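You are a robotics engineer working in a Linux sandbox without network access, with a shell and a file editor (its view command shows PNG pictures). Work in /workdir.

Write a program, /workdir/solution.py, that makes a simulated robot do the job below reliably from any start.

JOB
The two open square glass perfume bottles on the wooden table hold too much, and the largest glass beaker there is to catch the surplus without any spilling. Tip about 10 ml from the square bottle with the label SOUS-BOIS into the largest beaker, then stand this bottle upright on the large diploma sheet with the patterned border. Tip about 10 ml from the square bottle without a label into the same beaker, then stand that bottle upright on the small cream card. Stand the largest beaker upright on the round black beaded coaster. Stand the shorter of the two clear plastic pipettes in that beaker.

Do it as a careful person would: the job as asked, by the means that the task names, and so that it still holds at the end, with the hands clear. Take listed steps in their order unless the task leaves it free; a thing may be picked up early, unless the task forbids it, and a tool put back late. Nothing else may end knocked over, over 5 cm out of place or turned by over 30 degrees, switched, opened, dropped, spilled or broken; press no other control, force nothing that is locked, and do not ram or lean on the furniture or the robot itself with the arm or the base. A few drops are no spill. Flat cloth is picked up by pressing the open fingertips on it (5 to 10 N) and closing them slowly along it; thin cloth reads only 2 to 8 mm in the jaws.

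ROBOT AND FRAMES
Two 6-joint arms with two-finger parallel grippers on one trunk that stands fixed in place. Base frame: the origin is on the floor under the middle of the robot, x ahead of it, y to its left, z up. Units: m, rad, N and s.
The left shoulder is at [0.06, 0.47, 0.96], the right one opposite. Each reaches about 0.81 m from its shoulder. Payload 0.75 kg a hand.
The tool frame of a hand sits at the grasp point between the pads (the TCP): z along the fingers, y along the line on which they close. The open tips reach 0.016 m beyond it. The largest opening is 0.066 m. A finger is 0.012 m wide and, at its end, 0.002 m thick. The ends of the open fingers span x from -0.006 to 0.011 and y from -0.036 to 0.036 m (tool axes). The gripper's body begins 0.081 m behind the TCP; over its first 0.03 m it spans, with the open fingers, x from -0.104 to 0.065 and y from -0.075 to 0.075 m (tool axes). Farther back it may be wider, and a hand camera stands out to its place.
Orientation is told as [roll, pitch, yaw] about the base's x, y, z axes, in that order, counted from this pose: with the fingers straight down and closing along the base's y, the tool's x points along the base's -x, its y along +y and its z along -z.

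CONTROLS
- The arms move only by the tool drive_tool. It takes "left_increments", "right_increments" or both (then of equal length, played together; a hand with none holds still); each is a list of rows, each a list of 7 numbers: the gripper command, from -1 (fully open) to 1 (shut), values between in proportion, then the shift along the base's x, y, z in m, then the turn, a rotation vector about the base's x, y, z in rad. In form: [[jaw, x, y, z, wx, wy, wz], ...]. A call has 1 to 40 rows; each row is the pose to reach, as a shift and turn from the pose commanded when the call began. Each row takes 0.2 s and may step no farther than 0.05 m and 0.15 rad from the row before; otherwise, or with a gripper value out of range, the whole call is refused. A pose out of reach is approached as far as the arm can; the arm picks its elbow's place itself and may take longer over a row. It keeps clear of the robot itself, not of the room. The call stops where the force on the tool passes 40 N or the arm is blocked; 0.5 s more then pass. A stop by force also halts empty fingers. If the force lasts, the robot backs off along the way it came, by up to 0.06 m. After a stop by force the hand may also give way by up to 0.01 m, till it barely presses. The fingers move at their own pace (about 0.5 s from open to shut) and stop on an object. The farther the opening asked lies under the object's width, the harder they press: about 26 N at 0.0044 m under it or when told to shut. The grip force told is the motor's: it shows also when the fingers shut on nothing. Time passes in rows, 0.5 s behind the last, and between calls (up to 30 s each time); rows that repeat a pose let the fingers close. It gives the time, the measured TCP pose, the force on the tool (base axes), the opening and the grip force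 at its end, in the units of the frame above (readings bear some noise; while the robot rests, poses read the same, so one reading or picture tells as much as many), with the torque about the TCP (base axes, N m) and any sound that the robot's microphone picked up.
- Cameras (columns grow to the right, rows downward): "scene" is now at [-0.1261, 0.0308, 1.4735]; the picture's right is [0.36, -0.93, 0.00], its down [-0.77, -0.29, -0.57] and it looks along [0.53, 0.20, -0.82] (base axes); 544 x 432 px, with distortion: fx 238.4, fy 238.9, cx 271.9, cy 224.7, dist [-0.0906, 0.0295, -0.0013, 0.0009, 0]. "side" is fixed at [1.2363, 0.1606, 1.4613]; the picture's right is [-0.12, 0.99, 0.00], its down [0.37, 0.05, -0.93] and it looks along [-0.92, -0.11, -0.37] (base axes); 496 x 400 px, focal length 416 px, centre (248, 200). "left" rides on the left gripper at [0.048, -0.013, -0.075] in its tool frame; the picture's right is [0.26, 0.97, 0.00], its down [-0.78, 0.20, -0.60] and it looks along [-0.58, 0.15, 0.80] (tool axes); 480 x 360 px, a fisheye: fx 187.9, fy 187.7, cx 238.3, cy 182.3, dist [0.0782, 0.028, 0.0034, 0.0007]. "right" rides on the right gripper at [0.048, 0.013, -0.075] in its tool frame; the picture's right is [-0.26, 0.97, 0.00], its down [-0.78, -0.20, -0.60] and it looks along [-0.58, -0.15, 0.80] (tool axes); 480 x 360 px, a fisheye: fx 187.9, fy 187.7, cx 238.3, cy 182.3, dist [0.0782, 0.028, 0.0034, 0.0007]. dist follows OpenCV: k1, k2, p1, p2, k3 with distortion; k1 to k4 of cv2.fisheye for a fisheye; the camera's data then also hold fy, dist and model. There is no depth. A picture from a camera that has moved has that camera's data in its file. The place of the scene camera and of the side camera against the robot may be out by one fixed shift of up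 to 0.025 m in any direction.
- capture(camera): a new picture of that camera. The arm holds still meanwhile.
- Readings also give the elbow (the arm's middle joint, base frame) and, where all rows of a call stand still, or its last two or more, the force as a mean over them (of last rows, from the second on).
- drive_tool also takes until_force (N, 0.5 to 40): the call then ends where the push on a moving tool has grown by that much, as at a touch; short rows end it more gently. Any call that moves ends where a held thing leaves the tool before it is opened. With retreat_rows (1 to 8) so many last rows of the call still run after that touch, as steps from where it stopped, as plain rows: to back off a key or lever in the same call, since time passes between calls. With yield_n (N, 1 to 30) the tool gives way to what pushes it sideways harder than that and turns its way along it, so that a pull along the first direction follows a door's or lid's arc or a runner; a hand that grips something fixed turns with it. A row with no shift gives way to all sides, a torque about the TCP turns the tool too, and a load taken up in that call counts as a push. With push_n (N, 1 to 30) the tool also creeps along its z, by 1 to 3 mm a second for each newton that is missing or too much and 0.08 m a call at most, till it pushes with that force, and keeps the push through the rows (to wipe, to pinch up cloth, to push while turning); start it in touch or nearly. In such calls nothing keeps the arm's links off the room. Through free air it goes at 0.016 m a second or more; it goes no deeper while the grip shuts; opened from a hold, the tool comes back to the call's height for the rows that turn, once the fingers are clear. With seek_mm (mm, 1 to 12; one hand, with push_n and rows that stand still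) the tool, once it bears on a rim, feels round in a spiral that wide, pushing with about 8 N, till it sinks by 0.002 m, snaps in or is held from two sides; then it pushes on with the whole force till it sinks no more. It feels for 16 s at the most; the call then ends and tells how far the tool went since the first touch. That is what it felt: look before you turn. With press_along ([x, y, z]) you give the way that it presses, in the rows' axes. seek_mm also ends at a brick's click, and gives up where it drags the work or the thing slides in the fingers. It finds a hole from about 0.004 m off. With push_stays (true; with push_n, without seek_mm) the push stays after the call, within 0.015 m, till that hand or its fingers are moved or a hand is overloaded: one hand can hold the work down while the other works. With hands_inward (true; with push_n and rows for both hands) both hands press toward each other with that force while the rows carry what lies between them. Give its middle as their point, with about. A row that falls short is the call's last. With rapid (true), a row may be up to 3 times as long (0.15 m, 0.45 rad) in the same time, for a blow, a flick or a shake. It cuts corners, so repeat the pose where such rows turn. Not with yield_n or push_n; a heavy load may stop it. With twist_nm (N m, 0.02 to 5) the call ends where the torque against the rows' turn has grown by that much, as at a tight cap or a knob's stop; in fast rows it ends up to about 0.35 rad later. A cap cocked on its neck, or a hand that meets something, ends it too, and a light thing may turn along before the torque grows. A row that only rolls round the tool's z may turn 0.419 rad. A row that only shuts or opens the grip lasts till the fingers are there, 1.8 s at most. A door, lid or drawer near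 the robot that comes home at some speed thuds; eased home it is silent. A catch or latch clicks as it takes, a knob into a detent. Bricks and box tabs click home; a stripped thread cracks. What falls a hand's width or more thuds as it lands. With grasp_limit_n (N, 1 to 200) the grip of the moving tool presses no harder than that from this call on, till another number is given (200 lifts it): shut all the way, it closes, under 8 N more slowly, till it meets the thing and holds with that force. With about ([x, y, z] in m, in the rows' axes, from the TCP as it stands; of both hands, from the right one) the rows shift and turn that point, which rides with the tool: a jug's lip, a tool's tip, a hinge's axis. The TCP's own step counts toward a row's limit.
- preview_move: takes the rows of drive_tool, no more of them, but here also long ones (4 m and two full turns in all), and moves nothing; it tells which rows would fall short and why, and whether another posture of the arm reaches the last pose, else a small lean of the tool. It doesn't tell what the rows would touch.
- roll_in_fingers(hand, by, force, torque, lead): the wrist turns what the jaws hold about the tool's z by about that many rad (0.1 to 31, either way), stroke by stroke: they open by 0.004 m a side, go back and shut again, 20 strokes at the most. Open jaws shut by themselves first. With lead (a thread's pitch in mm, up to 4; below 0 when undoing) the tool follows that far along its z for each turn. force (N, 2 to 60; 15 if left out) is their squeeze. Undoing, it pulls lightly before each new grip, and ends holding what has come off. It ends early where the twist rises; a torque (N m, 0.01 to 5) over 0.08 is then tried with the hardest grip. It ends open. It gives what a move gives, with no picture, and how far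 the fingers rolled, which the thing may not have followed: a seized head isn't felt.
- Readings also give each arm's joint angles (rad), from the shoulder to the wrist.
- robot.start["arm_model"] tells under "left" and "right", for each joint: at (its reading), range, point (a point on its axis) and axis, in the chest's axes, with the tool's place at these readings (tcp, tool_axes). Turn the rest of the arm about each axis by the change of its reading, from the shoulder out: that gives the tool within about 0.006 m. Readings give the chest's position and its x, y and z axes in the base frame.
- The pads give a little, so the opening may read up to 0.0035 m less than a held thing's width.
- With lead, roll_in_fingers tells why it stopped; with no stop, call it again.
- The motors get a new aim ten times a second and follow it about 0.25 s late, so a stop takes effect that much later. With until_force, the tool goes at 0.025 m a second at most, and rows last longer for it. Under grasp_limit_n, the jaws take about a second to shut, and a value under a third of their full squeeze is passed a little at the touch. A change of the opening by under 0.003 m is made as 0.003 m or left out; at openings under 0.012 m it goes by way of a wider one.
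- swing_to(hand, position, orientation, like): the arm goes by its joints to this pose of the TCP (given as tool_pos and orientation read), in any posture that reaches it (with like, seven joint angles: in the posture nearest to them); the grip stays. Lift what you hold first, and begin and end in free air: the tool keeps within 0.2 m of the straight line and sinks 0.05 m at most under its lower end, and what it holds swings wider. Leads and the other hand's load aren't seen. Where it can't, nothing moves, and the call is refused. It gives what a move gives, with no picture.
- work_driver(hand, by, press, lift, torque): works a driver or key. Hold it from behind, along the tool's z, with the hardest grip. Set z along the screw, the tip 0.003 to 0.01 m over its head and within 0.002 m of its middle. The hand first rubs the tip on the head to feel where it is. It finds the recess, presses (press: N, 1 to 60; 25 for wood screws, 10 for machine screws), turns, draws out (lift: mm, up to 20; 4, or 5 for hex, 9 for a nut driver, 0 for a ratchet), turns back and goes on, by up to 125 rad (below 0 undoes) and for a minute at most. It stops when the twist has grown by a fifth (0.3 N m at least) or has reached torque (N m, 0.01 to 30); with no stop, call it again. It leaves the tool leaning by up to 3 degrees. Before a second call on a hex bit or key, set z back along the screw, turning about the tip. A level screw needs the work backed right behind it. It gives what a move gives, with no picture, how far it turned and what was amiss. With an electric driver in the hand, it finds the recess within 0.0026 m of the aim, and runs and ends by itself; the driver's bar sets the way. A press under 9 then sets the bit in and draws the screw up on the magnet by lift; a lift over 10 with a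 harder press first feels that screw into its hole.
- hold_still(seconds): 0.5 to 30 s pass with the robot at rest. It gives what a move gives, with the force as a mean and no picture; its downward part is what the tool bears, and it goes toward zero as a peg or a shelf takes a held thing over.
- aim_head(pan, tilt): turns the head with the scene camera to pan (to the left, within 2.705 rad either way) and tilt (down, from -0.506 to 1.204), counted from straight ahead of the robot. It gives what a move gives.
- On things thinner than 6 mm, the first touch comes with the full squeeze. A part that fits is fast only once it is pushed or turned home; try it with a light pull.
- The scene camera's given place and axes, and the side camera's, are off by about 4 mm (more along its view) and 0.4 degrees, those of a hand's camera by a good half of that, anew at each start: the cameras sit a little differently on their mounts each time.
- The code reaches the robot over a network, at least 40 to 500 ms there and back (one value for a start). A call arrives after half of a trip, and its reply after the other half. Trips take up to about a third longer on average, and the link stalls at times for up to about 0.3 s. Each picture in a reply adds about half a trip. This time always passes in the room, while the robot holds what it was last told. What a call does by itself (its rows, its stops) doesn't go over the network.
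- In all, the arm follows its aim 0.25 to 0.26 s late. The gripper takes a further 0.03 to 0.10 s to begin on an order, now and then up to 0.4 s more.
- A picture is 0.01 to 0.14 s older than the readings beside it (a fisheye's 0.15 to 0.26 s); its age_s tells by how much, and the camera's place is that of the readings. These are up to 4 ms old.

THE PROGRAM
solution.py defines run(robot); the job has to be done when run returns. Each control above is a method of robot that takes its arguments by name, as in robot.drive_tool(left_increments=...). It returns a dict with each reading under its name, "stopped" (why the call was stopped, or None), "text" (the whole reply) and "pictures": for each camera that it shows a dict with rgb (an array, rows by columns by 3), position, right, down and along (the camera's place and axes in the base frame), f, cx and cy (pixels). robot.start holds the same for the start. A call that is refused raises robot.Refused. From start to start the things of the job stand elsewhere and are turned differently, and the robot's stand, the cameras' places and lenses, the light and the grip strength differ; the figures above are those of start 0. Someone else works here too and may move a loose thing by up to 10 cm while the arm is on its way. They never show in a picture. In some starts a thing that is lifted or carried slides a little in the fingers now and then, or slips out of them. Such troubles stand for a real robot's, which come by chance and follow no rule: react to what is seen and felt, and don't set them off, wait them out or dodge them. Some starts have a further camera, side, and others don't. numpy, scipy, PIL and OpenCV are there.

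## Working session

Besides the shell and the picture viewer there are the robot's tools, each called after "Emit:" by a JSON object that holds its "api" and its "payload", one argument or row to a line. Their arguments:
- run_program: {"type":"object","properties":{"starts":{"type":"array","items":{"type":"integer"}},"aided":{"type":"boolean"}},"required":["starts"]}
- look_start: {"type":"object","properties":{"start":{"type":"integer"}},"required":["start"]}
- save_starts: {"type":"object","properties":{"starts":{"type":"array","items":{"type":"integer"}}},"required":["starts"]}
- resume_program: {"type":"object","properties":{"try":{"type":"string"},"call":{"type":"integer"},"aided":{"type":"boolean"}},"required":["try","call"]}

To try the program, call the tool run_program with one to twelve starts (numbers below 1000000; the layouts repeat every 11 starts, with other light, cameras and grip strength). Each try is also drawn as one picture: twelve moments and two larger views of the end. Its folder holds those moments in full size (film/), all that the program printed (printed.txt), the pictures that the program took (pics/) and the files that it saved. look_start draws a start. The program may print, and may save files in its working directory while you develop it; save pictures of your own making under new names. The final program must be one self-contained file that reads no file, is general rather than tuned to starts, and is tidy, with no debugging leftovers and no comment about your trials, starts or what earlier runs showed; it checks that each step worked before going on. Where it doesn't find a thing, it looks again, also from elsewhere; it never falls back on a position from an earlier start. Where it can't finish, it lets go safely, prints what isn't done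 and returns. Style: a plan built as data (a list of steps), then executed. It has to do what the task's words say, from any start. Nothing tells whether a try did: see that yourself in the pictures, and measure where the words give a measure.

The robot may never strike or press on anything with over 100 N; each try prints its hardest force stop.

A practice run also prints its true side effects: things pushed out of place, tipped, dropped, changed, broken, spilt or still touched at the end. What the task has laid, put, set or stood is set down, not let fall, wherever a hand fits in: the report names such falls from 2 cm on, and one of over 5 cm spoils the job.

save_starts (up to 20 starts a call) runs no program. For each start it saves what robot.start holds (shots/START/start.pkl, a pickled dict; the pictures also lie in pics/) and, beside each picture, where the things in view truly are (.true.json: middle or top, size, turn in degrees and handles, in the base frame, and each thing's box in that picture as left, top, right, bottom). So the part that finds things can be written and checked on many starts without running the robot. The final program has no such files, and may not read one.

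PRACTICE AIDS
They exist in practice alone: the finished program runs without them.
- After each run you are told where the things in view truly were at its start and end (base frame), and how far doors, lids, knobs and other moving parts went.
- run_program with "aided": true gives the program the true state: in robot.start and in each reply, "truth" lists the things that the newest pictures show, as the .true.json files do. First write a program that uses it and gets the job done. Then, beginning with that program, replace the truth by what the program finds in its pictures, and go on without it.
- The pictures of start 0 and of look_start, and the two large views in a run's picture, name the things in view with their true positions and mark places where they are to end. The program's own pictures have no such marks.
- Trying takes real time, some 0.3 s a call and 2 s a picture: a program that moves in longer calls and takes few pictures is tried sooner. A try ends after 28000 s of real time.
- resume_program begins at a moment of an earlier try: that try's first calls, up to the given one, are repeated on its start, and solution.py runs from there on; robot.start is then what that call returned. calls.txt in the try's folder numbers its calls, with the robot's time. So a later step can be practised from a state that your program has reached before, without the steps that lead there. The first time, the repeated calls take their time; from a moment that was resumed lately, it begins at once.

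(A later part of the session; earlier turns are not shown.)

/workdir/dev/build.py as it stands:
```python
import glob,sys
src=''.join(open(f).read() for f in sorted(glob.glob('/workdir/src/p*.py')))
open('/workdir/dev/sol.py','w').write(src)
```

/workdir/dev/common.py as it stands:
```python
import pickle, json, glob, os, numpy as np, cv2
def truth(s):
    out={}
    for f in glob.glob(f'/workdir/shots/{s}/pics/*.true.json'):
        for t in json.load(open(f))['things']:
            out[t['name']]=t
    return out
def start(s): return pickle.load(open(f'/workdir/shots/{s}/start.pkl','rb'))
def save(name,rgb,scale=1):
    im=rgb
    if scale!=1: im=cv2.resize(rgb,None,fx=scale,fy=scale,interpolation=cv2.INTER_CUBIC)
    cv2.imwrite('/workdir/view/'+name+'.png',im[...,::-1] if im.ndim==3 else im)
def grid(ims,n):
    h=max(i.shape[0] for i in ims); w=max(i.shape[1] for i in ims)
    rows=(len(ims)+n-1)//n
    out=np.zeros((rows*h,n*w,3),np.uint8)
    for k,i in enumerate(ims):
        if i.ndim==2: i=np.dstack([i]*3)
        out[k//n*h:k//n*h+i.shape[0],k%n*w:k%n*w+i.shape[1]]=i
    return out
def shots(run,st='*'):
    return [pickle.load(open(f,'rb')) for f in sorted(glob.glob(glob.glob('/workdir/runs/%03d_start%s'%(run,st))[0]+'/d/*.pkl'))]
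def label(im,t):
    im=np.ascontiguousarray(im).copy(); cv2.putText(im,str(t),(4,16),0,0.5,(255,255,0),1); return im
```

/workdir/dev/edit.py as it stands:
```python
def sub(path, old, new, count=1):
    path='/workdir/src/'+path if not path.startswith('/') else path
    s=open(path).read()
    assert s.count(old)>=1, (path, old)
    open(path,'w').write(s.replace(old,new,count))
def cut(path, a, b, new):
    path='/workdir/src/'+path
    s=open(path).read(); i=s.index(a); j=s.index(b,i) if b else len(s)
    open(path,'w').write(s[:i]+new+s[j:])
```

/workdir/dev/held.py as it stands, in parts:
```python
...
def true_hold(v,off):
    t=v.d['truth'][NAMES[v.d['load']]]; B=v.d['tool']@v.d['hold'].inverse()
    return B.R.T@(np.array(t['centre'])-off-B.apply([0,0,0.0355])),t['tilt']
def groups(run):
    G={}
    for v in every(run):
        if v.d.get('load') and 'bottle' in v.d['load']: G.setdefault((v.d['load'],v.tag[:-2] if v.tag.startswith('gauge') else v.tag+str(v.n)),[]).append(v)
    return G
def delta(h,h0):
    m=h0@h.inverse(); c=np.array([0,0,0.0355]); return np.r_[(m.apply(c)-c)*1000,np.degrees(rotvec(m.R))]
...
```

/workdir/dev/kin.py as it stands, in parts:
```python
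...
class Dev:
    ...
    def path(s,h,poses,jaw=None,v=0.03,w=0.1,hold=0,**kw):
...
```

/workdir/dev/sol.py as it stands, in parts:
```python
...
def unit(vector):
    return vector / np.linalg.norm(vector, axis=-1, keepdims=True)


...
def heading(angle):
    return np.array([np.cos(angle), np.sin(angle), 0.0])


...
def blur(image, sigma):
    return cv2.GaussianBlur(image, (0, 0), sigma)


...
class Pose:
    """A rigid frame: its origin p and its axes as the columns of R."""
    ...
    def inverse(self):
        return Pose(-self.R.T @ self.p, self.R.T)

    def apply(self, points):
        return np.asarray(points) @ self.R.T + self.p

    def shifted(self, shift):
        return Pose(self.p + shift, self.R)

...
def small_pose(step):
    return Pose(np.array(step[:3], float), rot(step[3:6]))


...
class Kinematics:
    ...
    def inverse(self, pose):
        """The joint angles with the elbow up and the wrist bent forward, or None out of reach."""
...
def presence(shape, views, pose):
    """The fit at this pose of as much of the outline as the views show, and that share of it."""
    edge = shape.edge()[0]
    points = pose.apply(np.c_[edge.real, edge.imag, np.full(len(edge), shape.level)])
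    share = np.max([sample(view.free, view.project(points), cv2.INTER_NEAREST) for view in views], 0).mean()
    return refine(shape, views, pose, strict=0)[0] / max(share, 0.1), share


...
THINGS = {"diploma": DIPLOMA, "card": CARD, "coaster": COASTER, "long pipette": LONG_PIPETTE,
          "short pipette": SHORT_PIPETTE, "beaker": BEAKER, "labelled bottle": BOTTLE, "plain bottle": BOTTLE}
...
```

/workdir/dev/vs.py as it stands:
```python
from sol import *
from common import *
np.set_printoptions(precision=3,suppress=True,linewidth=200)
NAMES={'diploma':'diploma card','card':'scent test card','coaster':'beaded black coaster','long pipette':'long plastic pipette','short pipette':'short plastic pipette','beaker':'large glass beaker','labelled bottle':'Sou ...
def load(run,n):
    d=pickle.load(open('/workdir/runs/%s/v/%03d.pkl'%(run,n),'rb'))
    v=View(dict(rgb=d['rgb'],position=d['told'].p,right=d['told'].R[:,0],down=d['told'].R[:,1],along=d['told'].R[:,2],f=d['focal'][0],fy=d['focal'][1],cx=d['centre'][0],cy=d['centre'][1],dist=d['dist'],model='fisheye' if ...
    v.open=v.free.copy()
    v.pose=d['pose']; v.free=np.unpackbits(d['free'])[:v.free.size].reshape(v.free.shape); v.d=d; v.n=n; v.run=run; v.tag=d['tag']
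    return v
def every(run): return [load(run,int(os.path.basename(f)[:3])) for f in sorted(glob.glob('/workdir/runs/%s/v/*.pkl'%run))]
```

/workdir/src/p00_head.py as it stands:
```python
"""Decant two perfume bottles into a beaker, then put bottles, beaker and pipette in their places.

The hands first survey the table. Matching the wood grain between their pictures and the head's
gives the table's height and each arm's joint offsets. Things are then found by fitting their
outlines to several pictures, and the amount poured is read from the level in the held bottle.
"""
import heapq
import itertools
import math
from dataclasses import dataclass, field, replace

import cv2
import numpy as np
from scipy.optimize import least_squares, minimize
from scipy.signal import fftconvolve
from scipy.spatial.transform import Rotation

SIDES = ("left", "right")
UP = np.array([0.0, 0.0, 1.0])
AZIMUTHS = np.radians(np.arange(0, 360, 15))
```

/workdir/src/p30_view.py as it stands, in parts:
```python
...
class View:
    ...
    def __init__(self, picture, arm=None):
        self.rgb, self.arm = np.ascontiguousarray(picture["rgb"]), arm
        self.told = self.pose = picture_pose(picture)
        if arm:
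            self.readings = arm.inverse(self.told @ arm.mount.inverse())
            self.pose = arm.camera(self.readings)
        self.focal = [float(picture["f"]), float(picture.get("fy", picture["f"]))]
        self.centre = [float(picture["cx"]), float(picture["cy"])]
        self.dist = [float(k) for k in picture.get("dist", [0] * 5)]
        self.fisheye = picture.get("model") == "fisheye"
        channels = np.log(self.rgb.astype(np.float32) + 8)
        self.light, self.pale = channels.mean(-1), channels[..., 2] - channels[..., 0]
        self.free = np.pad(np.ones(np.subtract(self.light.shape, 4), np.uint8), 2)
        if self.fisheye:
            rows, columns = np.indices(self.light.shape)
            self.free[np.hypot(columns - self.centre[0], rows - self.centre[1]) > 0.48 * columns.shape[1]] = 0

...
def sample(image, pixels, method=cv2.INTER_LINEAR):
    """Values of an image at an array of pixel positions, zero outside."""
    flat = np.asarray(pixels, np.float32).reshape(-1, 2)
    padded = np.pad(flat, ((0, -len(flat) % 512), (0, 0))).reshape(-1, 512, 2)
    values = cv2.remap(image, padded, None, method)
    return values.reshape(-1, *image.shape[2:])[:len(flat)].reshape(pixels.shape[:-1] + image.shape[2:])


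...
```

View /workdir/view/a.png

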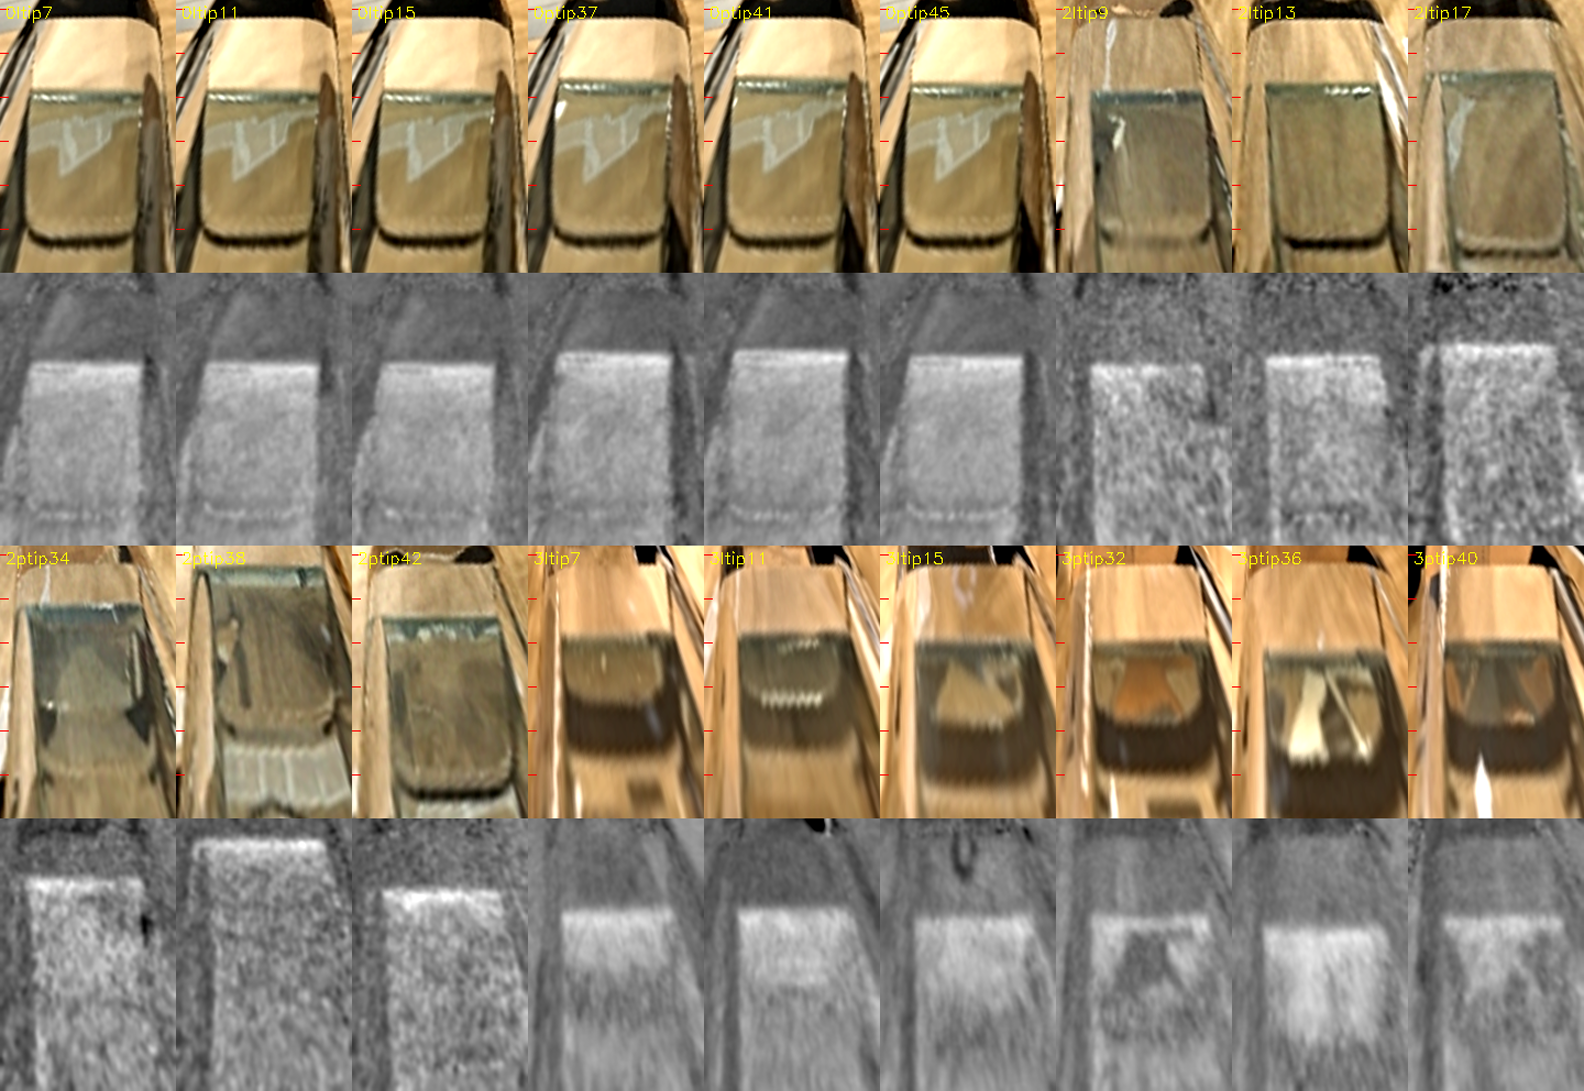

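```bash
cd /workdir/dev; cat > ../src/p42_held.py <<'E'


# ---------------------------------------------------------------- reading a held bottle

def squircle(length, width, power, z, turns=np.linspace(0, 2 * np.pi, 64, endpoint=False)):
    """A level ring with these half axes: an ellipse at the power 2, the squarer the higher that is."""
    c, s = np.cos(turns), np.sin(turns)
    radius = (np.abs(c / length) ** power + np.abs(s / width) ** power) ** (-1 / power)
    return np.c_[radius * c, radius * s, np.full(len(turns), z)]


def silhouette(cloud, eye, count):
    """Evenly spaced points of a convex body's outline as the eye sees it."""
    local = eye.inverse().apply(cloud)
    loop = cloud[cv2.convexHull(np.float32(local[:, :2] / local[:, 2:]), returnPoints=False).ravel()]
    loop = np.r_[loop, loop[:1]]
    length = np.r_[0, np.cumsum(np.linalg.norm(np.diff(unit(loop - eye.p), axis=0), axis=1))]
    return np.transpose([np.interp(np.linspace(0, length[-1], count, endpoint=False), length, axis) for axis in loop.T])


def climb(score, spread):
    """The best score near zero and where it is, by a shrinking cloud of samples."""
    random = np.random.default_rng(0)
    cloud = random.normal(size=(200, len(spread))) * spread
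    for _ in range(7):
        best = cloud[np.argsort(-score(cloud))[:25]]
        cloud = best.mean(0) + random.normal(size=(200, 25)) @ (best - best.mean(0)) / 4.5
    return score(cloud[:1])[0], best.mean(0)


class HeldBottle:
    """A bottle in several pictures of the hand that holds it: how it lies in the fingers, and what is in it."""
    FLOOR, CAVITY = 0.0095, np.array([0.054, 0.029, 0.0445])
    MIDDLE = 0.035 * UP
    BODY = np.concatenate([squircle(0.0289 - inset, 0.0172 - inset, 6.6, z)
                           for inset, z in ((0.0011, 0), (0, 0.0011), (0, 0.0546), (0.0014, 0.0557))]
                          + [squircle(0.009, 0.009, 2, 0.059)])
    COLLAR = np.concatenate([squircle(0.0095, 0.0095, 2, z) for z in (0.067, 0.071)])
    CREASES = [squircle(0.028, 0.0163, 6.6, FLOOR, np.pi + np.linspace(-0.45, 0.45, 24)),
               squircle(0.0289, 0.0172, 6.6, 0.0554, np.pi + np.linspace(-0.45, 0.45, 12))]

    def __init__(self, views, lens):
        self.views, self.lens, edges = views, lens, []
        for view in views:
            down, right = np.gradient(blur(view.channels, 0.8), axis=(0, 1))
            edge = np.mean((right + 1j * down) ** 2, -1)
            edges.append(np.dstack([edge.real, edge.imag]) / (np.abs(edge)[..., None] + 0.03 ** 2))
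        self.edges = np.float32(np.mean(edges, 0))

    def moved(self, hold, step):
        """The hold after the bottle has shifted and turned about its middle by this step."""
        return Pose(-self.MIDDLE, np.eye(3)).inverse() @ small_pose(step).inverse() @ hold.shifted(-self.MIDDLE)

    def scorer(self, hold, softness):
        """A function that tells for many steps from this hold how well the bottle's lines fit the edges."""
        eye, pixels, edges = hold @ self.lens, self.views[0].pixels, blur(self.edges, softness)
        lines = [silhouette(self.BODY, eye, 110), silhouette(self.COLLAR, eye, 44), *self.CREASES]
        along = np.concatenate([np.gradient(pixels(eye.inverse().apply(line)) @ [1, 1j]) for line in lines])
        wanted, points = -(along / np.abs(along)) ** 2, np.concatenate(lines) - self.MIDDLE

        def score(steps):
            places = points @ Rotation.from_rotvec(-steps[:, 3:]).as_matrix() + self.MIDDLE + steps[:, None, :3]
            shown = sample(edges, pixels(np.float32(eye.inverse().apply(places))))
            return np.mean(shown[..., 0] * wanted.real + shown[..., 1] * wanted.imag, 1)
        return score

    def polish(self, hold, spread, stiffness):
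        score = self.scorer(hold, 0.8)
        fit, step = climb(lambda steps: score(steps) - (steps / spread) ** 2 @ stiffness, spread)
        return fit, self.moved(hold, step)

    def hold(self, believed):
        """The hold that the pictures show: near the believed one, unless the bottle has clearly slid."""
        fit, hold = self.polish(believed, np.array([1.2, 1, 0.7, 8, 5, 12]) / 1000, np.full(6, 0.004))
        steps = np.array([[x / 1000, 0, z / 1000, 0, pitch, 0] for x in np.arange(-12, 12.1, 1.5)
                          for z in range(-15, 6) for pitch in np.radians(np.arange(-10, 11, 2))])
        fits, options = self.scorer(hold, 1.5)(steps), [(fit + 0.025, hold)]
        for _ in range(5):
            step = steps[fits.argmax()]
            fits[np.linalg.norm((steps - step) / [0.004, 1, 0.003, 1, 0.08, 1], axis=1) < 1] = -1
            options.append(self.polish(self.moved(hold, step), np.array([1.5, 0.5, 1, 5, 25, 8]) / 1000,
                                       np.array([0, 1, 0, 1, 0, 1]) * 0.002))
        return max(options, key=lambda option: option[0])

    def shore(self, view, hold):
        """Where along the tilted bottle's floor the liquid begins: there it turns darker and greener."""
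        along, across = np.mgrid[-0.026:0.016:0.0002, -0.008:0.0081:0.0005]
        points = np.stack([along, across, np.full_like(along, self.FLOOR)], -1)
        shown = sample(view.channels, view.pixels((hold @ self.lens).inverse().apply(points)), cv2.INTER_CUBIC)
        green, dark = (np.mean(shown @ weights, 1) for weights in ([-0.6, 1, -0.4], [-0.3, -0.5, -0.2]))
        wide, sharp = gaussian_filter1d(green, 8, order=1), gaussian_filter1d(dark + 3 * green, 2.5, order=1)
        return along[np.argmax(np.maximum(wide, 0) ** 2 * sharp), 0]

    def millilitres(self, view, hold):
        axes = (view.pose @ (hold @ self.lens).inverse()).R
        length, width, height = self.CAVITY
        depths = length / 2 - 0.001 - self.shore(view, hold) + np.linspace(0, height, 50) * axes[2, 2] / axes[2, 0]
        return 1e6 * width * height * np.clip(depths, 0, length).mean()
E
python - <<'E'
from edit import *
sub('p00_head.py','from scipy.optimize import least_squares, minimize\n','from scipy.ndimage import gaussian_filter1d\n')
sub('p00_head.py','dataclass, field, replace','dataclass, replace')
sub('p30_view.py','''        channels = np.log(self.rgb.astype(np.float32) + 8)
        self.light, self.pale = channels.mean(-1), channels[..., 2] - channels[..., 0]''','''        self.channels = np.log(self.rgb.astype(np.float32) + 8)
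        self.light, self.pale = self.channels.mean(-1), self.channels[..., 2] - self.channels[..., 0]''')
E
python build.py; cat > t_held4.py <<'E'
from vs import *
from held import groups,true_hold,delta
import time
for run in ('008_start0','008_start2','008_start3'):
    last={}; off={}
    for (b,tag),V in groups(run).items():
        v=V[0]; V=V[:3]; t0=time.time()
        if b not in off: B=v.d['tool']@v.d['hold'].inverse(); off[b]=np.array(v.d['truth'][NAMES[b]]['centre'])-B.apply([0,0,0.0355])
        H=HeldBottle(V,v.d['lens']); f,h=H.hold(last.get(b,v.d['hold']))
        if len(V)>1: last[b]=h
        d,tilt=true_hold(v,off[b]); B=v.d['tool']@h.inverse()
        if v.n<50 and 'tour' not in tag: print(run[-1],b[:5],tag.ljust(11),'%.2f'%f,np.round(delta(h,v.d['hold']),1),'true',np.round(d*1000),'tilt %.1f true %d'%(np.degrees(np.arccos(B.R[2,2])),tilt),'shore %.1f ml %.1f'%(1000*H.shore(v,h),H.millilitres(v,h)) if 'tip' in tag else '')
print(time.time()-t0)
E
time OMP_NUM_THREADS=1 OPENBLAS_NUM_THREADS=1 python t_held4.py
```

```text
0 label gauge 0     0.50 [ 0.1  0.8  0.1  0.7  1.5 -0.9] true [0. 0. 0.] tilt 1.5 true 0 
0 label tip7        0.58 [-0.1  0.6  0.8  0.5  1.3 -1.3] true [-1.  1. -1.] tilt 60.9 true 60 shore -11.6 ml 32.5
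0 label gauge 80.0  0.52 [ 0.2  0.7  0.   0.6  1.4 -0.9] true [-0. -0. -0.] tilt 1.7 true 3 
0 label tip11       0.59 [-0.2  0.5  0.8  0.4  1.3 -1.3] true [-2.  1. -0.] tilt 60.9 true 59 shore -11.6 ml 32.5
0 label gauge 88.0  0.53 [ 0.3  0.7  0.   0.6  1.4 -0.9] true [-0. -0. -0.] tilt 1.4 true 2 
0 label tip15       0.57 [-0.   0.5  0.7  0.3  1.2 -1.2] true [-1.  0. -1.] tilt 61.1 true 60 shore -11.4 ml 32.4
0 label gauge 95.7  0.53 [ 0.3  0.6  0.   0.6  1.3 -0.8] true [-0. -0. -0.] tilt 1.5 true 3 
0 label inspect21   0.50 [ 0.3  0.8  0.   0.7  1.4 -0.7] true [-1. -3.  0.] tilt 3.8 true 2 
0 plain gauge 0     0.52 [ 1.3  0.9 -0.  -0.   1.5 -0.6] true [0. 0. 0.] tilt 1.2 true 1 
0 plain tip37       0.59 [ 1.   0.7  0.6 -0.3  1.5 -0.9] true [0. 1. 1.] tilt 62.1 true 61 shore -14.2 ml 36.6
0 plain gauge 80.2  0.55 [ 1.4  0.8 -0.1  0.   1.4 -0.7] true [-0.  0. -0.] tilt 1.3 true 3 
0 plain tip41       0.59 [ 1.   0.6  0.8 -0.3  1.4 -1. ] true [0. 1. 0.] tilt 61.2 true 60 shore -14.6 ml 36.5
0 plain gauge 87.6  0.51 [ 1.6  0.8 -0.  -0.1  1.4 -0.6] true [ 1. -0.  0.] tilt 1.2 true 2 
0 plain tip45       0.57 [ 1.2  0.6  0.7 -0.2  1.2 -1. ] true [-0.  1.  1.] tilt 61.3 true 60 shore -13.2 ml 34.8
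0 plain gauge 96.1  0.51 [ 1.8  0.8 -0.2  0.   1.4 -0.6] true [ 1.  0. -0.] tilt 1.1 true 2 
2 label gauge 0     0.46 [ 1.3 -1.3  0.3 -0.  -0.1  0.3] true [0. 0. 0.] tilt 0.3 true 0 
2 label tip9        0.47 [ 1.3 -1.4  0.2  0.2  0.  -0. ] true [2. 4. 1.] tilt 59.9 true 60 shore -11.4 ml 31.6
2 label gauge 80.2  0.47 [ 1.8 -1.3 -6.4 -0.1  0.3  0.3] true [-0.  0. -6.] tilt 0.6 true 1 
2 label tip13       0.55 [  4.2  -1.1 -10.   -0.2  -4.6   0.3] true [ 5.  3. -6.] tilt 55.5 true 56 shore -13.4 ml 31.2
2 label gauge 88.2  0.50 [  4.2  -1.2 -10.   -0.3  -4.2  -0.1] true [  3.  -0. -10.] tilt 4.3 true 4 
2 label tip17       0.50 [  7.9  -1.2 -14.3  -0.4  -8.3   0. ] true [  8.   4. -14.] tilt 52.0 true 52 shore -16.0 ml 31.7
2 label gauge 95.8  0.56 [  8.2  -1.4 -14.2  -0.3  -7.2  -0.1] true [  6.  -1. -14.] tilt 7.2 true 8 
2 label inspect23   0.53 [  8.1  -1.2 -14.3  -0.2  -7.3   0.1] true [  9.  -4. -14.] tilt 1.5 true 1 
2 plain gauge 0     0.49 [ 2.8 -1.2  0.4 -0.2 -1.   0. ] true [0. 0. 0.] tilt 1.0 true 1 
2 plain tip34       0.51 [ 2.5 -1.2  0.6 -0.1 -0.9  0.1] true [5. 4. 2.] tilt 58.7 true 60 shore -18.4 ml 39.8
2 plain gauge 79.9  0.51 [ 2.8 -1.3  0.4 -0.2 -1.  -0. ] true [ 1.  0. -0.] tilt 1.8 true 1 
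2 plain tip38       0.53 [12.8 -0.8 -5.6 -0.3 -3.6 -0.4] true [ 4.  4. -7.] tilt 57.0 true 59 shore 9.4 ml 6.2
2 plain gauge 88.1  0.47 [ 4.  -1.2 -6.  -0.6 -1.6 -0.2] true [ 2.  0. -7.] tilt 1.8 true 1 
2 plain tip42       0.47 [ 7.5 -1.1 -9.3 -0.2 -4.3 -0.5] true [  8.   4. -10.] tilt 55.8 true 56 shore -16.0 ml 34.6
2 plain gauge 96.1  0.40 [  7.4  -1.1 -14.   -0.3  -4.4   0. ] true [  5.   0. -10.] tilt 4.4 true 4 
2 plain inspect48   0.45 [ 19.1  -1.5 -26.2  -0.6  -5.8   0.1] true [ 13.  -3. -19.] tilt 6.7 true 3 
3 label gauge 0     0.65 [-0.1 -1.5  0.1  0.1 -0.   0.3] true [0. 0. 0.] tilt 0.8 true 1 
3 label tip7        0.63 [-0.1 -1.2  0.2  0.2  0.   0.5] true [1. 1. 1.] tilt 60.2 true 60 shore -11.4 ml 31.9
3 label gauge 80.3  0.66 [-0.1 -1.4  0.1  0.2 -0.   0.4] true [-1.  0. -0.] tilt 0.7 true 1 
3 label tip11       0.63 [-0.  -1.2  0.1  0.2 -0.1  0.3] true [0. 0. 0.] tilt 60.2 true 60 shore -12.0 ml 32.6
3 label gauge 88.0  0.66 [-0.  -1.4 -0.   0.3 -0.   0.5] true [-1. -0. -0.] tilt 0.1 true 0 
3 label tip15       0.65 [ 2.6 -0.9 -1.8  0.3  1.5  0.6] true [0. 1. 0.] tilt 61.1 true 60 shore -10.0 ml 30.6
3 label gauge 96.2  0.64 [-0.1 -1.3 -0.2  0.4  0.   0.6] true [-0. -0. -0.] tilt 0.6 true 0 
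3 label inspect21   0.62 [-0.4 -1.1 -0.2  0.2  0.   0.7] true [ 1. -2. -0.] tilt 11.1 true 11 
3 plain gauge 0     0.60 [-1.2 -1.3 -0.1  0.2 -0.3  0. ] true [0. 0. 0.] tilt 1.0 true 1 
3 plain tip32       0.60 [ 1.4 -1.1 -2.3  0.2  1.5  0.3] true [1. 0. 1.] tilt 61.9 true 60 shore -10.2 ml 31.4
3 plain gauge 80.4  0.62 [-1.2 -1.3 -0.1  0.2 -0.5  0.1] true [ 0.  0. -1.] tilt 0.5 true 0 
3 plain tip36       0.62 [-0.8 -1.1 -0.4 -0.1 -0.5  0. ] true [ 0. -1. -0.] tilt 59.5 true 60 shore -11.8 ml 31.9
3 plain gauge 88.3  0.63 [-1.3 -1.3 -0.2  0.2 -0.6  0.1] true [ 1.  1. -1.] tilt 1.0 true 0 
3 plain tip40       0.58 [-1.2 -1.1 -0.3  0.2 -0.7  0.3] true [0. 1. 1.] tilt 59.3 true 60 shore -12.2 ml 32.3
3 plain gauge 96.2  0.63 [-1.3 -1.2 -0.2  0.  -0.7  0. ] true [-0.  1. -1.] tilt 0.5 true 0 
3 plain inspect46   0.63 [ 2.8 -1.7 -4.3  0.2  5.8 -0.3] true [ 0.  2. -0.] tilt 40.3 true 35 
0.2903761863708496
real	0m27.551s
user	0m24.360s
sys	0m3.197s
```

```bash
cd /workdir/runs; grep -h checkpoint 008_start{0,2,3}/log.txt; for r in 008_start0 008_start3; do sed -n '/stand beaker coaster/,$p' $r/log.txt | grep -v presence | cut -c1-170; done
```

```text
[  39   116  340]  checkpoint step0 call 39
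[ 128   436 1372]  checkpoint step1 call 128
[ 153   517 1611]  checkpoint step2 call 153
[ 245   786 2349]  checkpoint step3 call 245
[ 256   809 2398]  checkpoint step4 call 256
[ 277   851 2498]  checkpoint step5 call 277
[  45   167  441]  checkpoint step0 call 45
[ 130   411 1265]  checkpoint step1 call 130
[ 147   444 1370]  checkpoint step2 call 147
[ 231   681 2094]  checkpoint step3 call 231
[  39   115  345]  checkpoint step0 call 39
[ 126   415 1317]  checkpoint step1 call 126
[ 141   446 1413]  checkpoint step2 call 141
[ 228   697 2134]  checkpoint step3 call 228
[ 244   728 2197]  checkpoint step4 call 244
[ 267   785 2303]  checkpoint step5 call 267
[ 256   809 2398]  stand beaker coaster
[ 256   809 2398]    take beaker
[ 258   812 2406]      look 55 left [0.423 0.09  1.15 ] 
[ 262   819 2419]      slide left  [ 0.6 -0.6 -0.6] [ 0.   0.2 -0.1] F [-17.  14. -11.]
[ 263   822 2424]      slide left  [ 0.  -0.   0.1] [ 0.  -0.3 -0.1] F [ 4. -2.  7.]
[ 265   826 2437]      slide left  [-0.4 -0.2 -2. ] [0.2 0.2 0.3] F [-19.  16. -13.]
[ 265   826 2437]      took with left pitch 70 gap 0.005 [-0.017  0.03   0.081]
[ 265   826 2437]    set_down left
[ 267   831 2451]      look 57 left [0.309 0.068 1.146] held err [-1. -1.  1.] tilt 6.8 true 8 yaw -45 true -47.0 gap 0.0050
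[ 270   839 2469]      slide left  [-0.5  1.2 -0. ] [0.  0.1 0.2] F [-0. -1.  2.]
[ 271   841 2473]      slide left  [-0.1  0.4  1.7] [-0.2 -0.1  0.1] F [ 3. -3.  5.]
[ 272   844 2480]      slide left True [0.2 0.1 7. ] [-0.5 -0.8 -0.3] F [ 2. -2. 15.]
[ 274   848 2489]      slide left  [-0.3 -0.8  2.8] [-0.1 -0.4 -0.1] F [-6. 10. -9.]
[ 274   848 2489]      set [('short pipette', array([0.443, 0.005, 0.94 ]), 0), ('beaker', array([0.395, 0.174, 0.944]), 4), ('labelled bottle', array([0.408, 0.467, 0.94
[ 276   851 2495]    look 59 left [0.36  0.176 1.145] 
[ 277   851 2498]  checkpoint step5 call 277
[ 277   851 2498]  insert short pipette beaker
[ 277   851 2498]    take short pipette
[ 279   855 2507]      look 61 left [0.398 0.034 1.082] 
[ 283   862 2522]      slide left  [-1.3  0.8  0.8] [0.1 0.2 0.2] F [ 2. -4.  6.]
[ 285   869 2536]      slide left  [ 1.2 -0.5 -6.2] [-0.1 -0.3 -0. ] F [-10.  16.  -7.]
[ 285   869 2536]      took with left pitch 65 gap 0.0115 [-0.058  0.     0.019]
[ 285   869 2536]    set_down left
[ 288   879 2559]      look 63 left [0.273 0.168 1.09 ] held err [ 0. -3.  0.] tilt 92.4 true 91 yaw 75 true -16.0 gap 0.0115
[ 289   879 2562]      find card
[ 291   883 2570]        look 65 left [0.37  0.179 1.11 ] held err [ 1. -3. -0.] tilt 97.9 true 96 yaw 60 true -33.0 gap 0.0115
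[ 293   886 2579]        look 66 left [0.409 0.246 1.115] held err [ 1. -4. -1.] tilt 83.5 true 82 yaw 45 true -42.0 gap 0.0115
[ 295   889 2587]        look 67 left [0.416 0.294 1.175] held err [ 0. -5. -0.] tilt 69.6 true 68 yaw 45 true -36.0 gap 0.0115
[ 297   895 2599]        look 68 left [0.424 0.33  1.149] held err [ 1. -6. -1.] tilt 97.7 true 96 yaw 0 true -93.0 gap 0.0115
[ 300   902 2618]        look 70 left [0.23  0.401 1.124] held err [ 2. -2. -0.] tilt 97.9 true 96 yaw 60 true -33.0 gap 0.0115
[ 302   908 2632]        look 71 left [0.262 0.095 1.118] held err [ 1. -3. -1.] tilt 98.3 true 97 yaw 30 true -63.0 gap 0.0115
[ 304   915 2646]        look 72 left [0.378 0.411 1.136] held err [ 1. -5. -1.] tilt 69.8 true 68 yaw 15 true -66.0 gap 0.0115
[ 306   921 2659]        look 73 left [0.237 0.699 1.124] held err [ 4. -6.  2.] tilt 98.4 true 97 yaw 45 true -48.0 gap 0.0115
[ 308   928 2675]        look 74 left [0.407 0.816 1.114] held err [ 5. -8.  2.] tilt 98.2 true 96 yaw -30 true -123.0 gap 0.0115
[ 311   944 2709]        look 75 left [0.338 0.125 1.137] held err [-1. -4. -1.] tilt 69.5 true 68 yaw 165 true 83.0 gap 0.0115
[ 313   951 2725]        look 76 left [0.45  0.513 1.131] held err [ 0. -6. -1.] tilt 69.6 true 68 yaw -151 true 128.0 gap 0.0115
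[ 314   951 2728]        z 0.9397 fence 0.593 [('diploma', array([0.407, 0.466]), 2), ('card', array([0.523, 0.167]), 94), ('coaster', array([0.395, 0.174]), 4), ('long p
[ 318   976 2772]      slide left  [ 0.4 -0.7 -0.8] [0.2 0.  0.3] F [ 0. -1.  4.]
[ 319   979 2781]      slide left  [-1.4  0.9 -4.9] [ 0.1  0.6 -0.1] F [18. -9.  6.]
[ 320   981 2784]      slide left  [ 0.4  0.3 -0.7] [0.1 0.1 0.4] F [ 1. -1. -6.]
[ 321   983 2792]      slide left True [-2.3 -3.   6.8] [-1.  -0.  -0.1] F [10. -7. 10.]
[ 323   988 2801]      slide left  [-1.4  0.3  5. ] [-0.3 -0.7  0. ] F [-17.   6. -10.]
[ 323   988 2801]      set [('short pipette', array([0.386, 0.159, 1.017]), 60), ('beaker', array([0.395, 0.174, 0.944]), 4), ('labelled bottle', array([0.408, 0.467, 0.9
[ 324   993 2808]  end
[ 244   728 2197]  stand beaker coaster
[ 244   728 2197]    take beaker
[ 246   737 2208]      look 50 right [ 0.34  -0.236  1.145] 
[ 250   744 2220]      slide right  [-0.4 -0.4 -3.2] [-0.   0.4 -0.3] F [7. 5. 7.]
[ 251   746 2222]      slide right  [ 0.2 -0.6  0. ] [-0.1  0.2 -0.1] F [-1. -2. -9.]
[ 253   750 2231]      slide right  [-0.5 -0.3  1.3] [-0.1 -0.1  0.2] F [-15. -10. -11.]
[ 253   750 2231]      took with right pitch 90 gap 0.004 [0.018 0.03  0.081]
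[ 253   750 2231]    set_down right
[ 256   765 2260]      look 52 right [ 0.427 -0.182  1.157] held err [-2. -3. -2.] tilt 16.5 true 17 yaw 76 true 76.0 gap 0.0040
[ 259   773 2277]      slide right  [ 0.4  0.7 -7. ] [-0.6  0.3  0.1] F [14. 22.  8.]
[ 260   774 2280]      slide right  [-0.4  0.7 -2. ] [-0.2  0.4  0.1] F [ -1.  -0. -11.]
[ 261   776 2282]      slide right  [-0.1 -0.1  1.2] [ 0.3 -0.3  0.1] F [14. 23.  8.]
[ 262   778 2288]      slide right True [-0.9 -0.8  8.9] [ 1.  -0.6  0.1] F [11. 18. 10.]
[ 264   783 2295]      slide right  [-0.8 -1.9  7.1] [ 0.8 -0.5  0.1] F [-14. -20. -14.]
[ 264   783 2295]      set [('short pipette', array([ 0.39 , -0.248,  0.939]), 0), ('beaker', array([ 0.338, -0.068,  0.943]), 94), ('labelled bottle', array([0.353, 0.19
[ 266   785 2301]    look 54 right [ 0.342 -0.082  1.148] 
[ 267   785 2303]  checkpoint step5 call 267
[ 267   785 2303]  insert short pipette beaker
[ 267   785 2303]    take short pipette
[ 269   790 2312]      look 56 right [ 0.339 -0.261  1.084] 
[ 273   797 2322]      slide right  [-1.3  0.7 -1.1] [ 0.1  0.1 -0.1] F [1. 1. 8.]
[ 274   800 2326]      slide right  [-1.4 -0.   1.3] [ 0.2 -0.2 -0. ] F [-3.  3. 17.]
[ 275   801 2328]      slide right  [-0.3  1.2  1.7] [ 0.2 -0.1 -0. ] F [-15. -10.   6.]
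[ 276   802 2330]      slide right  [0.1 1.2 1.6] [ 0.1 -0.2  0. ] F [-9. -1. 16.]
[ 277   804 2332]      slide right  [0.2 1.3 1.5] [ 0.1 -0.2  0.1] F [-6.  4. 22.]
[ 278   805 2334]      slide right  [0.1 1.1 1.5] [ 0.2 -0.2  0.5] F [-5.  7. 24.]
[ 280   814 2348]      slide right  [  1.8  -3.3 -10.4] [-0.8  0.9 -0.5] F [  1.  -0. -10.]
[ 280   814 2348]      took with right pitch 65 gap 0.0115 [-0.057  0.     0.02 ]
[ 280   814 2348]    set_down right
[ 282   820 2359]      look 58 right [ 0.438 -0.143  1.084] held err [ 2. -2. -0.] tilt 92.0 true 90 yaw 60 true -30.0 gap 0.0115
[ 286   836 2387]      slide right  [-0.3  2.1 -7.1] [-0.7  0.6  0.3] F [11. 25. 16.]
[ 287   838 2390]      slide right  [0.7 0.8 2.8] [ 0.4 -0.2  0.1] F [ -2.  -4. -11.]
[ 288   839 2392]      slide right  [ 0.  -1.2 -2.2] [-0.3  0.  -0.3] F [ 9. 22. 14.]
[ 289   840 2395]      slide right  [-0.2 -0.5  1.2] [ 0.1 -0.1  0.2] F [-1. -0. -1.]
[ 290   844 2404]      slide right  [-0.4 -1.2 -1.8] [ 0.2  0.3 -0. ] F [ 7. 19.  5.]
[ 291   846 2408]      slide right  [-0.2 -0.6  1.1] [ 0.3 -0.1  0.1] F [ -4. -14.  -9.]
[ 292   848 2416]      slide right True [ 2.6 -0.5  8.1] [ 0.2 -1.3  0.2] F [ 5. 12. 14.]
[ 294   853 2428]      slide right  [-0.1  0.1 -1.4] [-0.2 -0.3  0.3] F [ 1. -1. -9.]
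[ 294   853 2428]      set [('short pipette', array([ 0.354, -0.069,  1.017]), 180), ('beaker', array([ 0.338, -0.068,  0.943]), 94), ('labelled bottle', array([0.353, 0.
[ 296   863 2446]  end
```

```bash
cd /workdir/dev; cat > t_pres.py <<'E'
from vs import *
import collections
rng=np.random.default_rng(0); R=collections.defaultdict(list)
for run in sorted(os.path.basename(d) for d in glob.glob('/workdir/runs/00[78]_start*')):
    if not os.path.isdir('/workdir/runs/%s/v'%run): continue
    try: V=every(run)
    except Exception as e: print(run,e); continue
    for a,b in zip(V,V[1:]):
        if a.tag=='inspect' and b.tag=='head':
            for n,p in a.d['things'].items():
                t=a.d['truth'].get(NAMES[n]) or b.d['truth'].get(NAMES[n])
                if n==a.d['load'] or not t or np.linalg.norm((np.array(t['centre'])-p.p)[:2])>0.012 or np.linalg.norm((p.p-a.d['tool'].p)[:2])>0.25: continue
                sh=THINGS[n]; key=n.replace('labelled ','').replace('plain ','')
                f,s=presence(sh,[a,b],p)
                if s<0.35: continue
                R[key,0].append(f)
                for d in (0.012,0.025,0.06):
                  for _ in range(2):
                    f,s=presence(sh,[a,b],p.shifted(d*heading(rng.uniform(0,7))))
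                    if s>0.35: R[key,d].append(f)
for k in sorted(R): print(k,len(R[k]),np.round(np.percentile(R[k],[0,5,20,50,80,95,100]),2))
E
time OMP_NUM_THREADS=1 OPENBLAS_NUM_THREADS=1 python t_pres.py
```

```text
('beaker', 0) 23 [0.28 0.28 0.33 0.42 0.55 0.63 0.77]
('beaker', 0.012) 46 [-0.04  0.08  0.12  0.17  0.21  0.28  0.43]
('beaker', 0.025) 45 [-0.05 -0.01  0.02  0.06  0.08  0.15  0.23]
('beaker', 0.06) 45 [-0.07 -0.04  0.01  0.07  0.1   0.18  0.25]
('bottle', 0) 32 [0.23 0.26 0.37 0.5  0.55 0.59 0.6 ]
('bottle', 0.012) 64 [0.03 0.07 0.13 0.19 0.25 0.37 0.54]
('bottle', 0.025) 63 [-0.04 -0.01  0.04  0.09  0.17  0.25  0.35]
('bottle', 0.06) 63 [-0.03 -0.    0.05  0.1   0.17  0.21  0.5 ]
('card', 0) 27 [0.44 0.61 0.68 0.9  0.91 0.92 0.93]
('card', 0.012) 54 [0.16 0.22 0.26 0.35 0.51 0.61 0.65]
('card', 0.025) 54 [-0.03  0.04  0.06  0.13  0.22  0.46  0.51]
('card', 0.06) 53 [-0.15 -0.12 -0.03  0.05  0.09  0.18  0.36]
('coaster', 0) 30 [0.68 0.7  0.73 0.79 0.82 0.84 0.85]
('coaster', 0.012) 60 [0.17 0.22 0.23 0.29 0.37 0.46 0.5 ]
('coaster', 0.025) 60 [0.12 0.2  0.25 0.31 0.39 0.48 0.54]
('coaster', 0.06) 60 [-0.06  0.01  0.05  0.13  0.17  0.19  0.26]
('diploma', 0) 13 [0.82 0.83 0.85 0.87 0.87 0.88 0.88]
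('diploma', 0.012) 26 [0.28 0.3  0.34 0.4  0.47 0.5  0.53]
('diploma', 0.025) 26 [-0.14 -0.1  -0.05  0.05  0.51  0.6   0.65]
('diploma', 0.06) 26 [-0.11 -0.08  0.04  0.13  0.26  0.37  0.4 ]
('long pipette', 0) 3 [0.59 0.6  0.61 0.64 0.66 0.68 0.68]
('long pipette', 0.012) 6 [0.08 0.09 0.1  0.22 0.56 0.57 0.58]
('long pipette', 0.025) 6 [-0.11 -0.09 -0.04  0.15  0.46  0.58  0.62]
('long pipette', 0.06) 6 [-0.04 -0.03  0.    0.04  0.05  0.15  0.18]
('short pipette', 0) 17 [0.61 0.64 0.65 0.67 0.86 0.9  0.9 ]
('short pipette', 0.012) 34 [-0.06  0.01  0.07  0.43  0.67  0.81  0.83]
('short pipette', 0.025) 34 [-0.1  -0.09 -0.05  0.08  0.49  0.7   0.77]
('short pipette', 0.06) 34 [-0.06  0.03  0.06  0.08  0.14  0.21  0.34]
real	0m57.282s
user	0m52.898s
sys	0m6.006s
```

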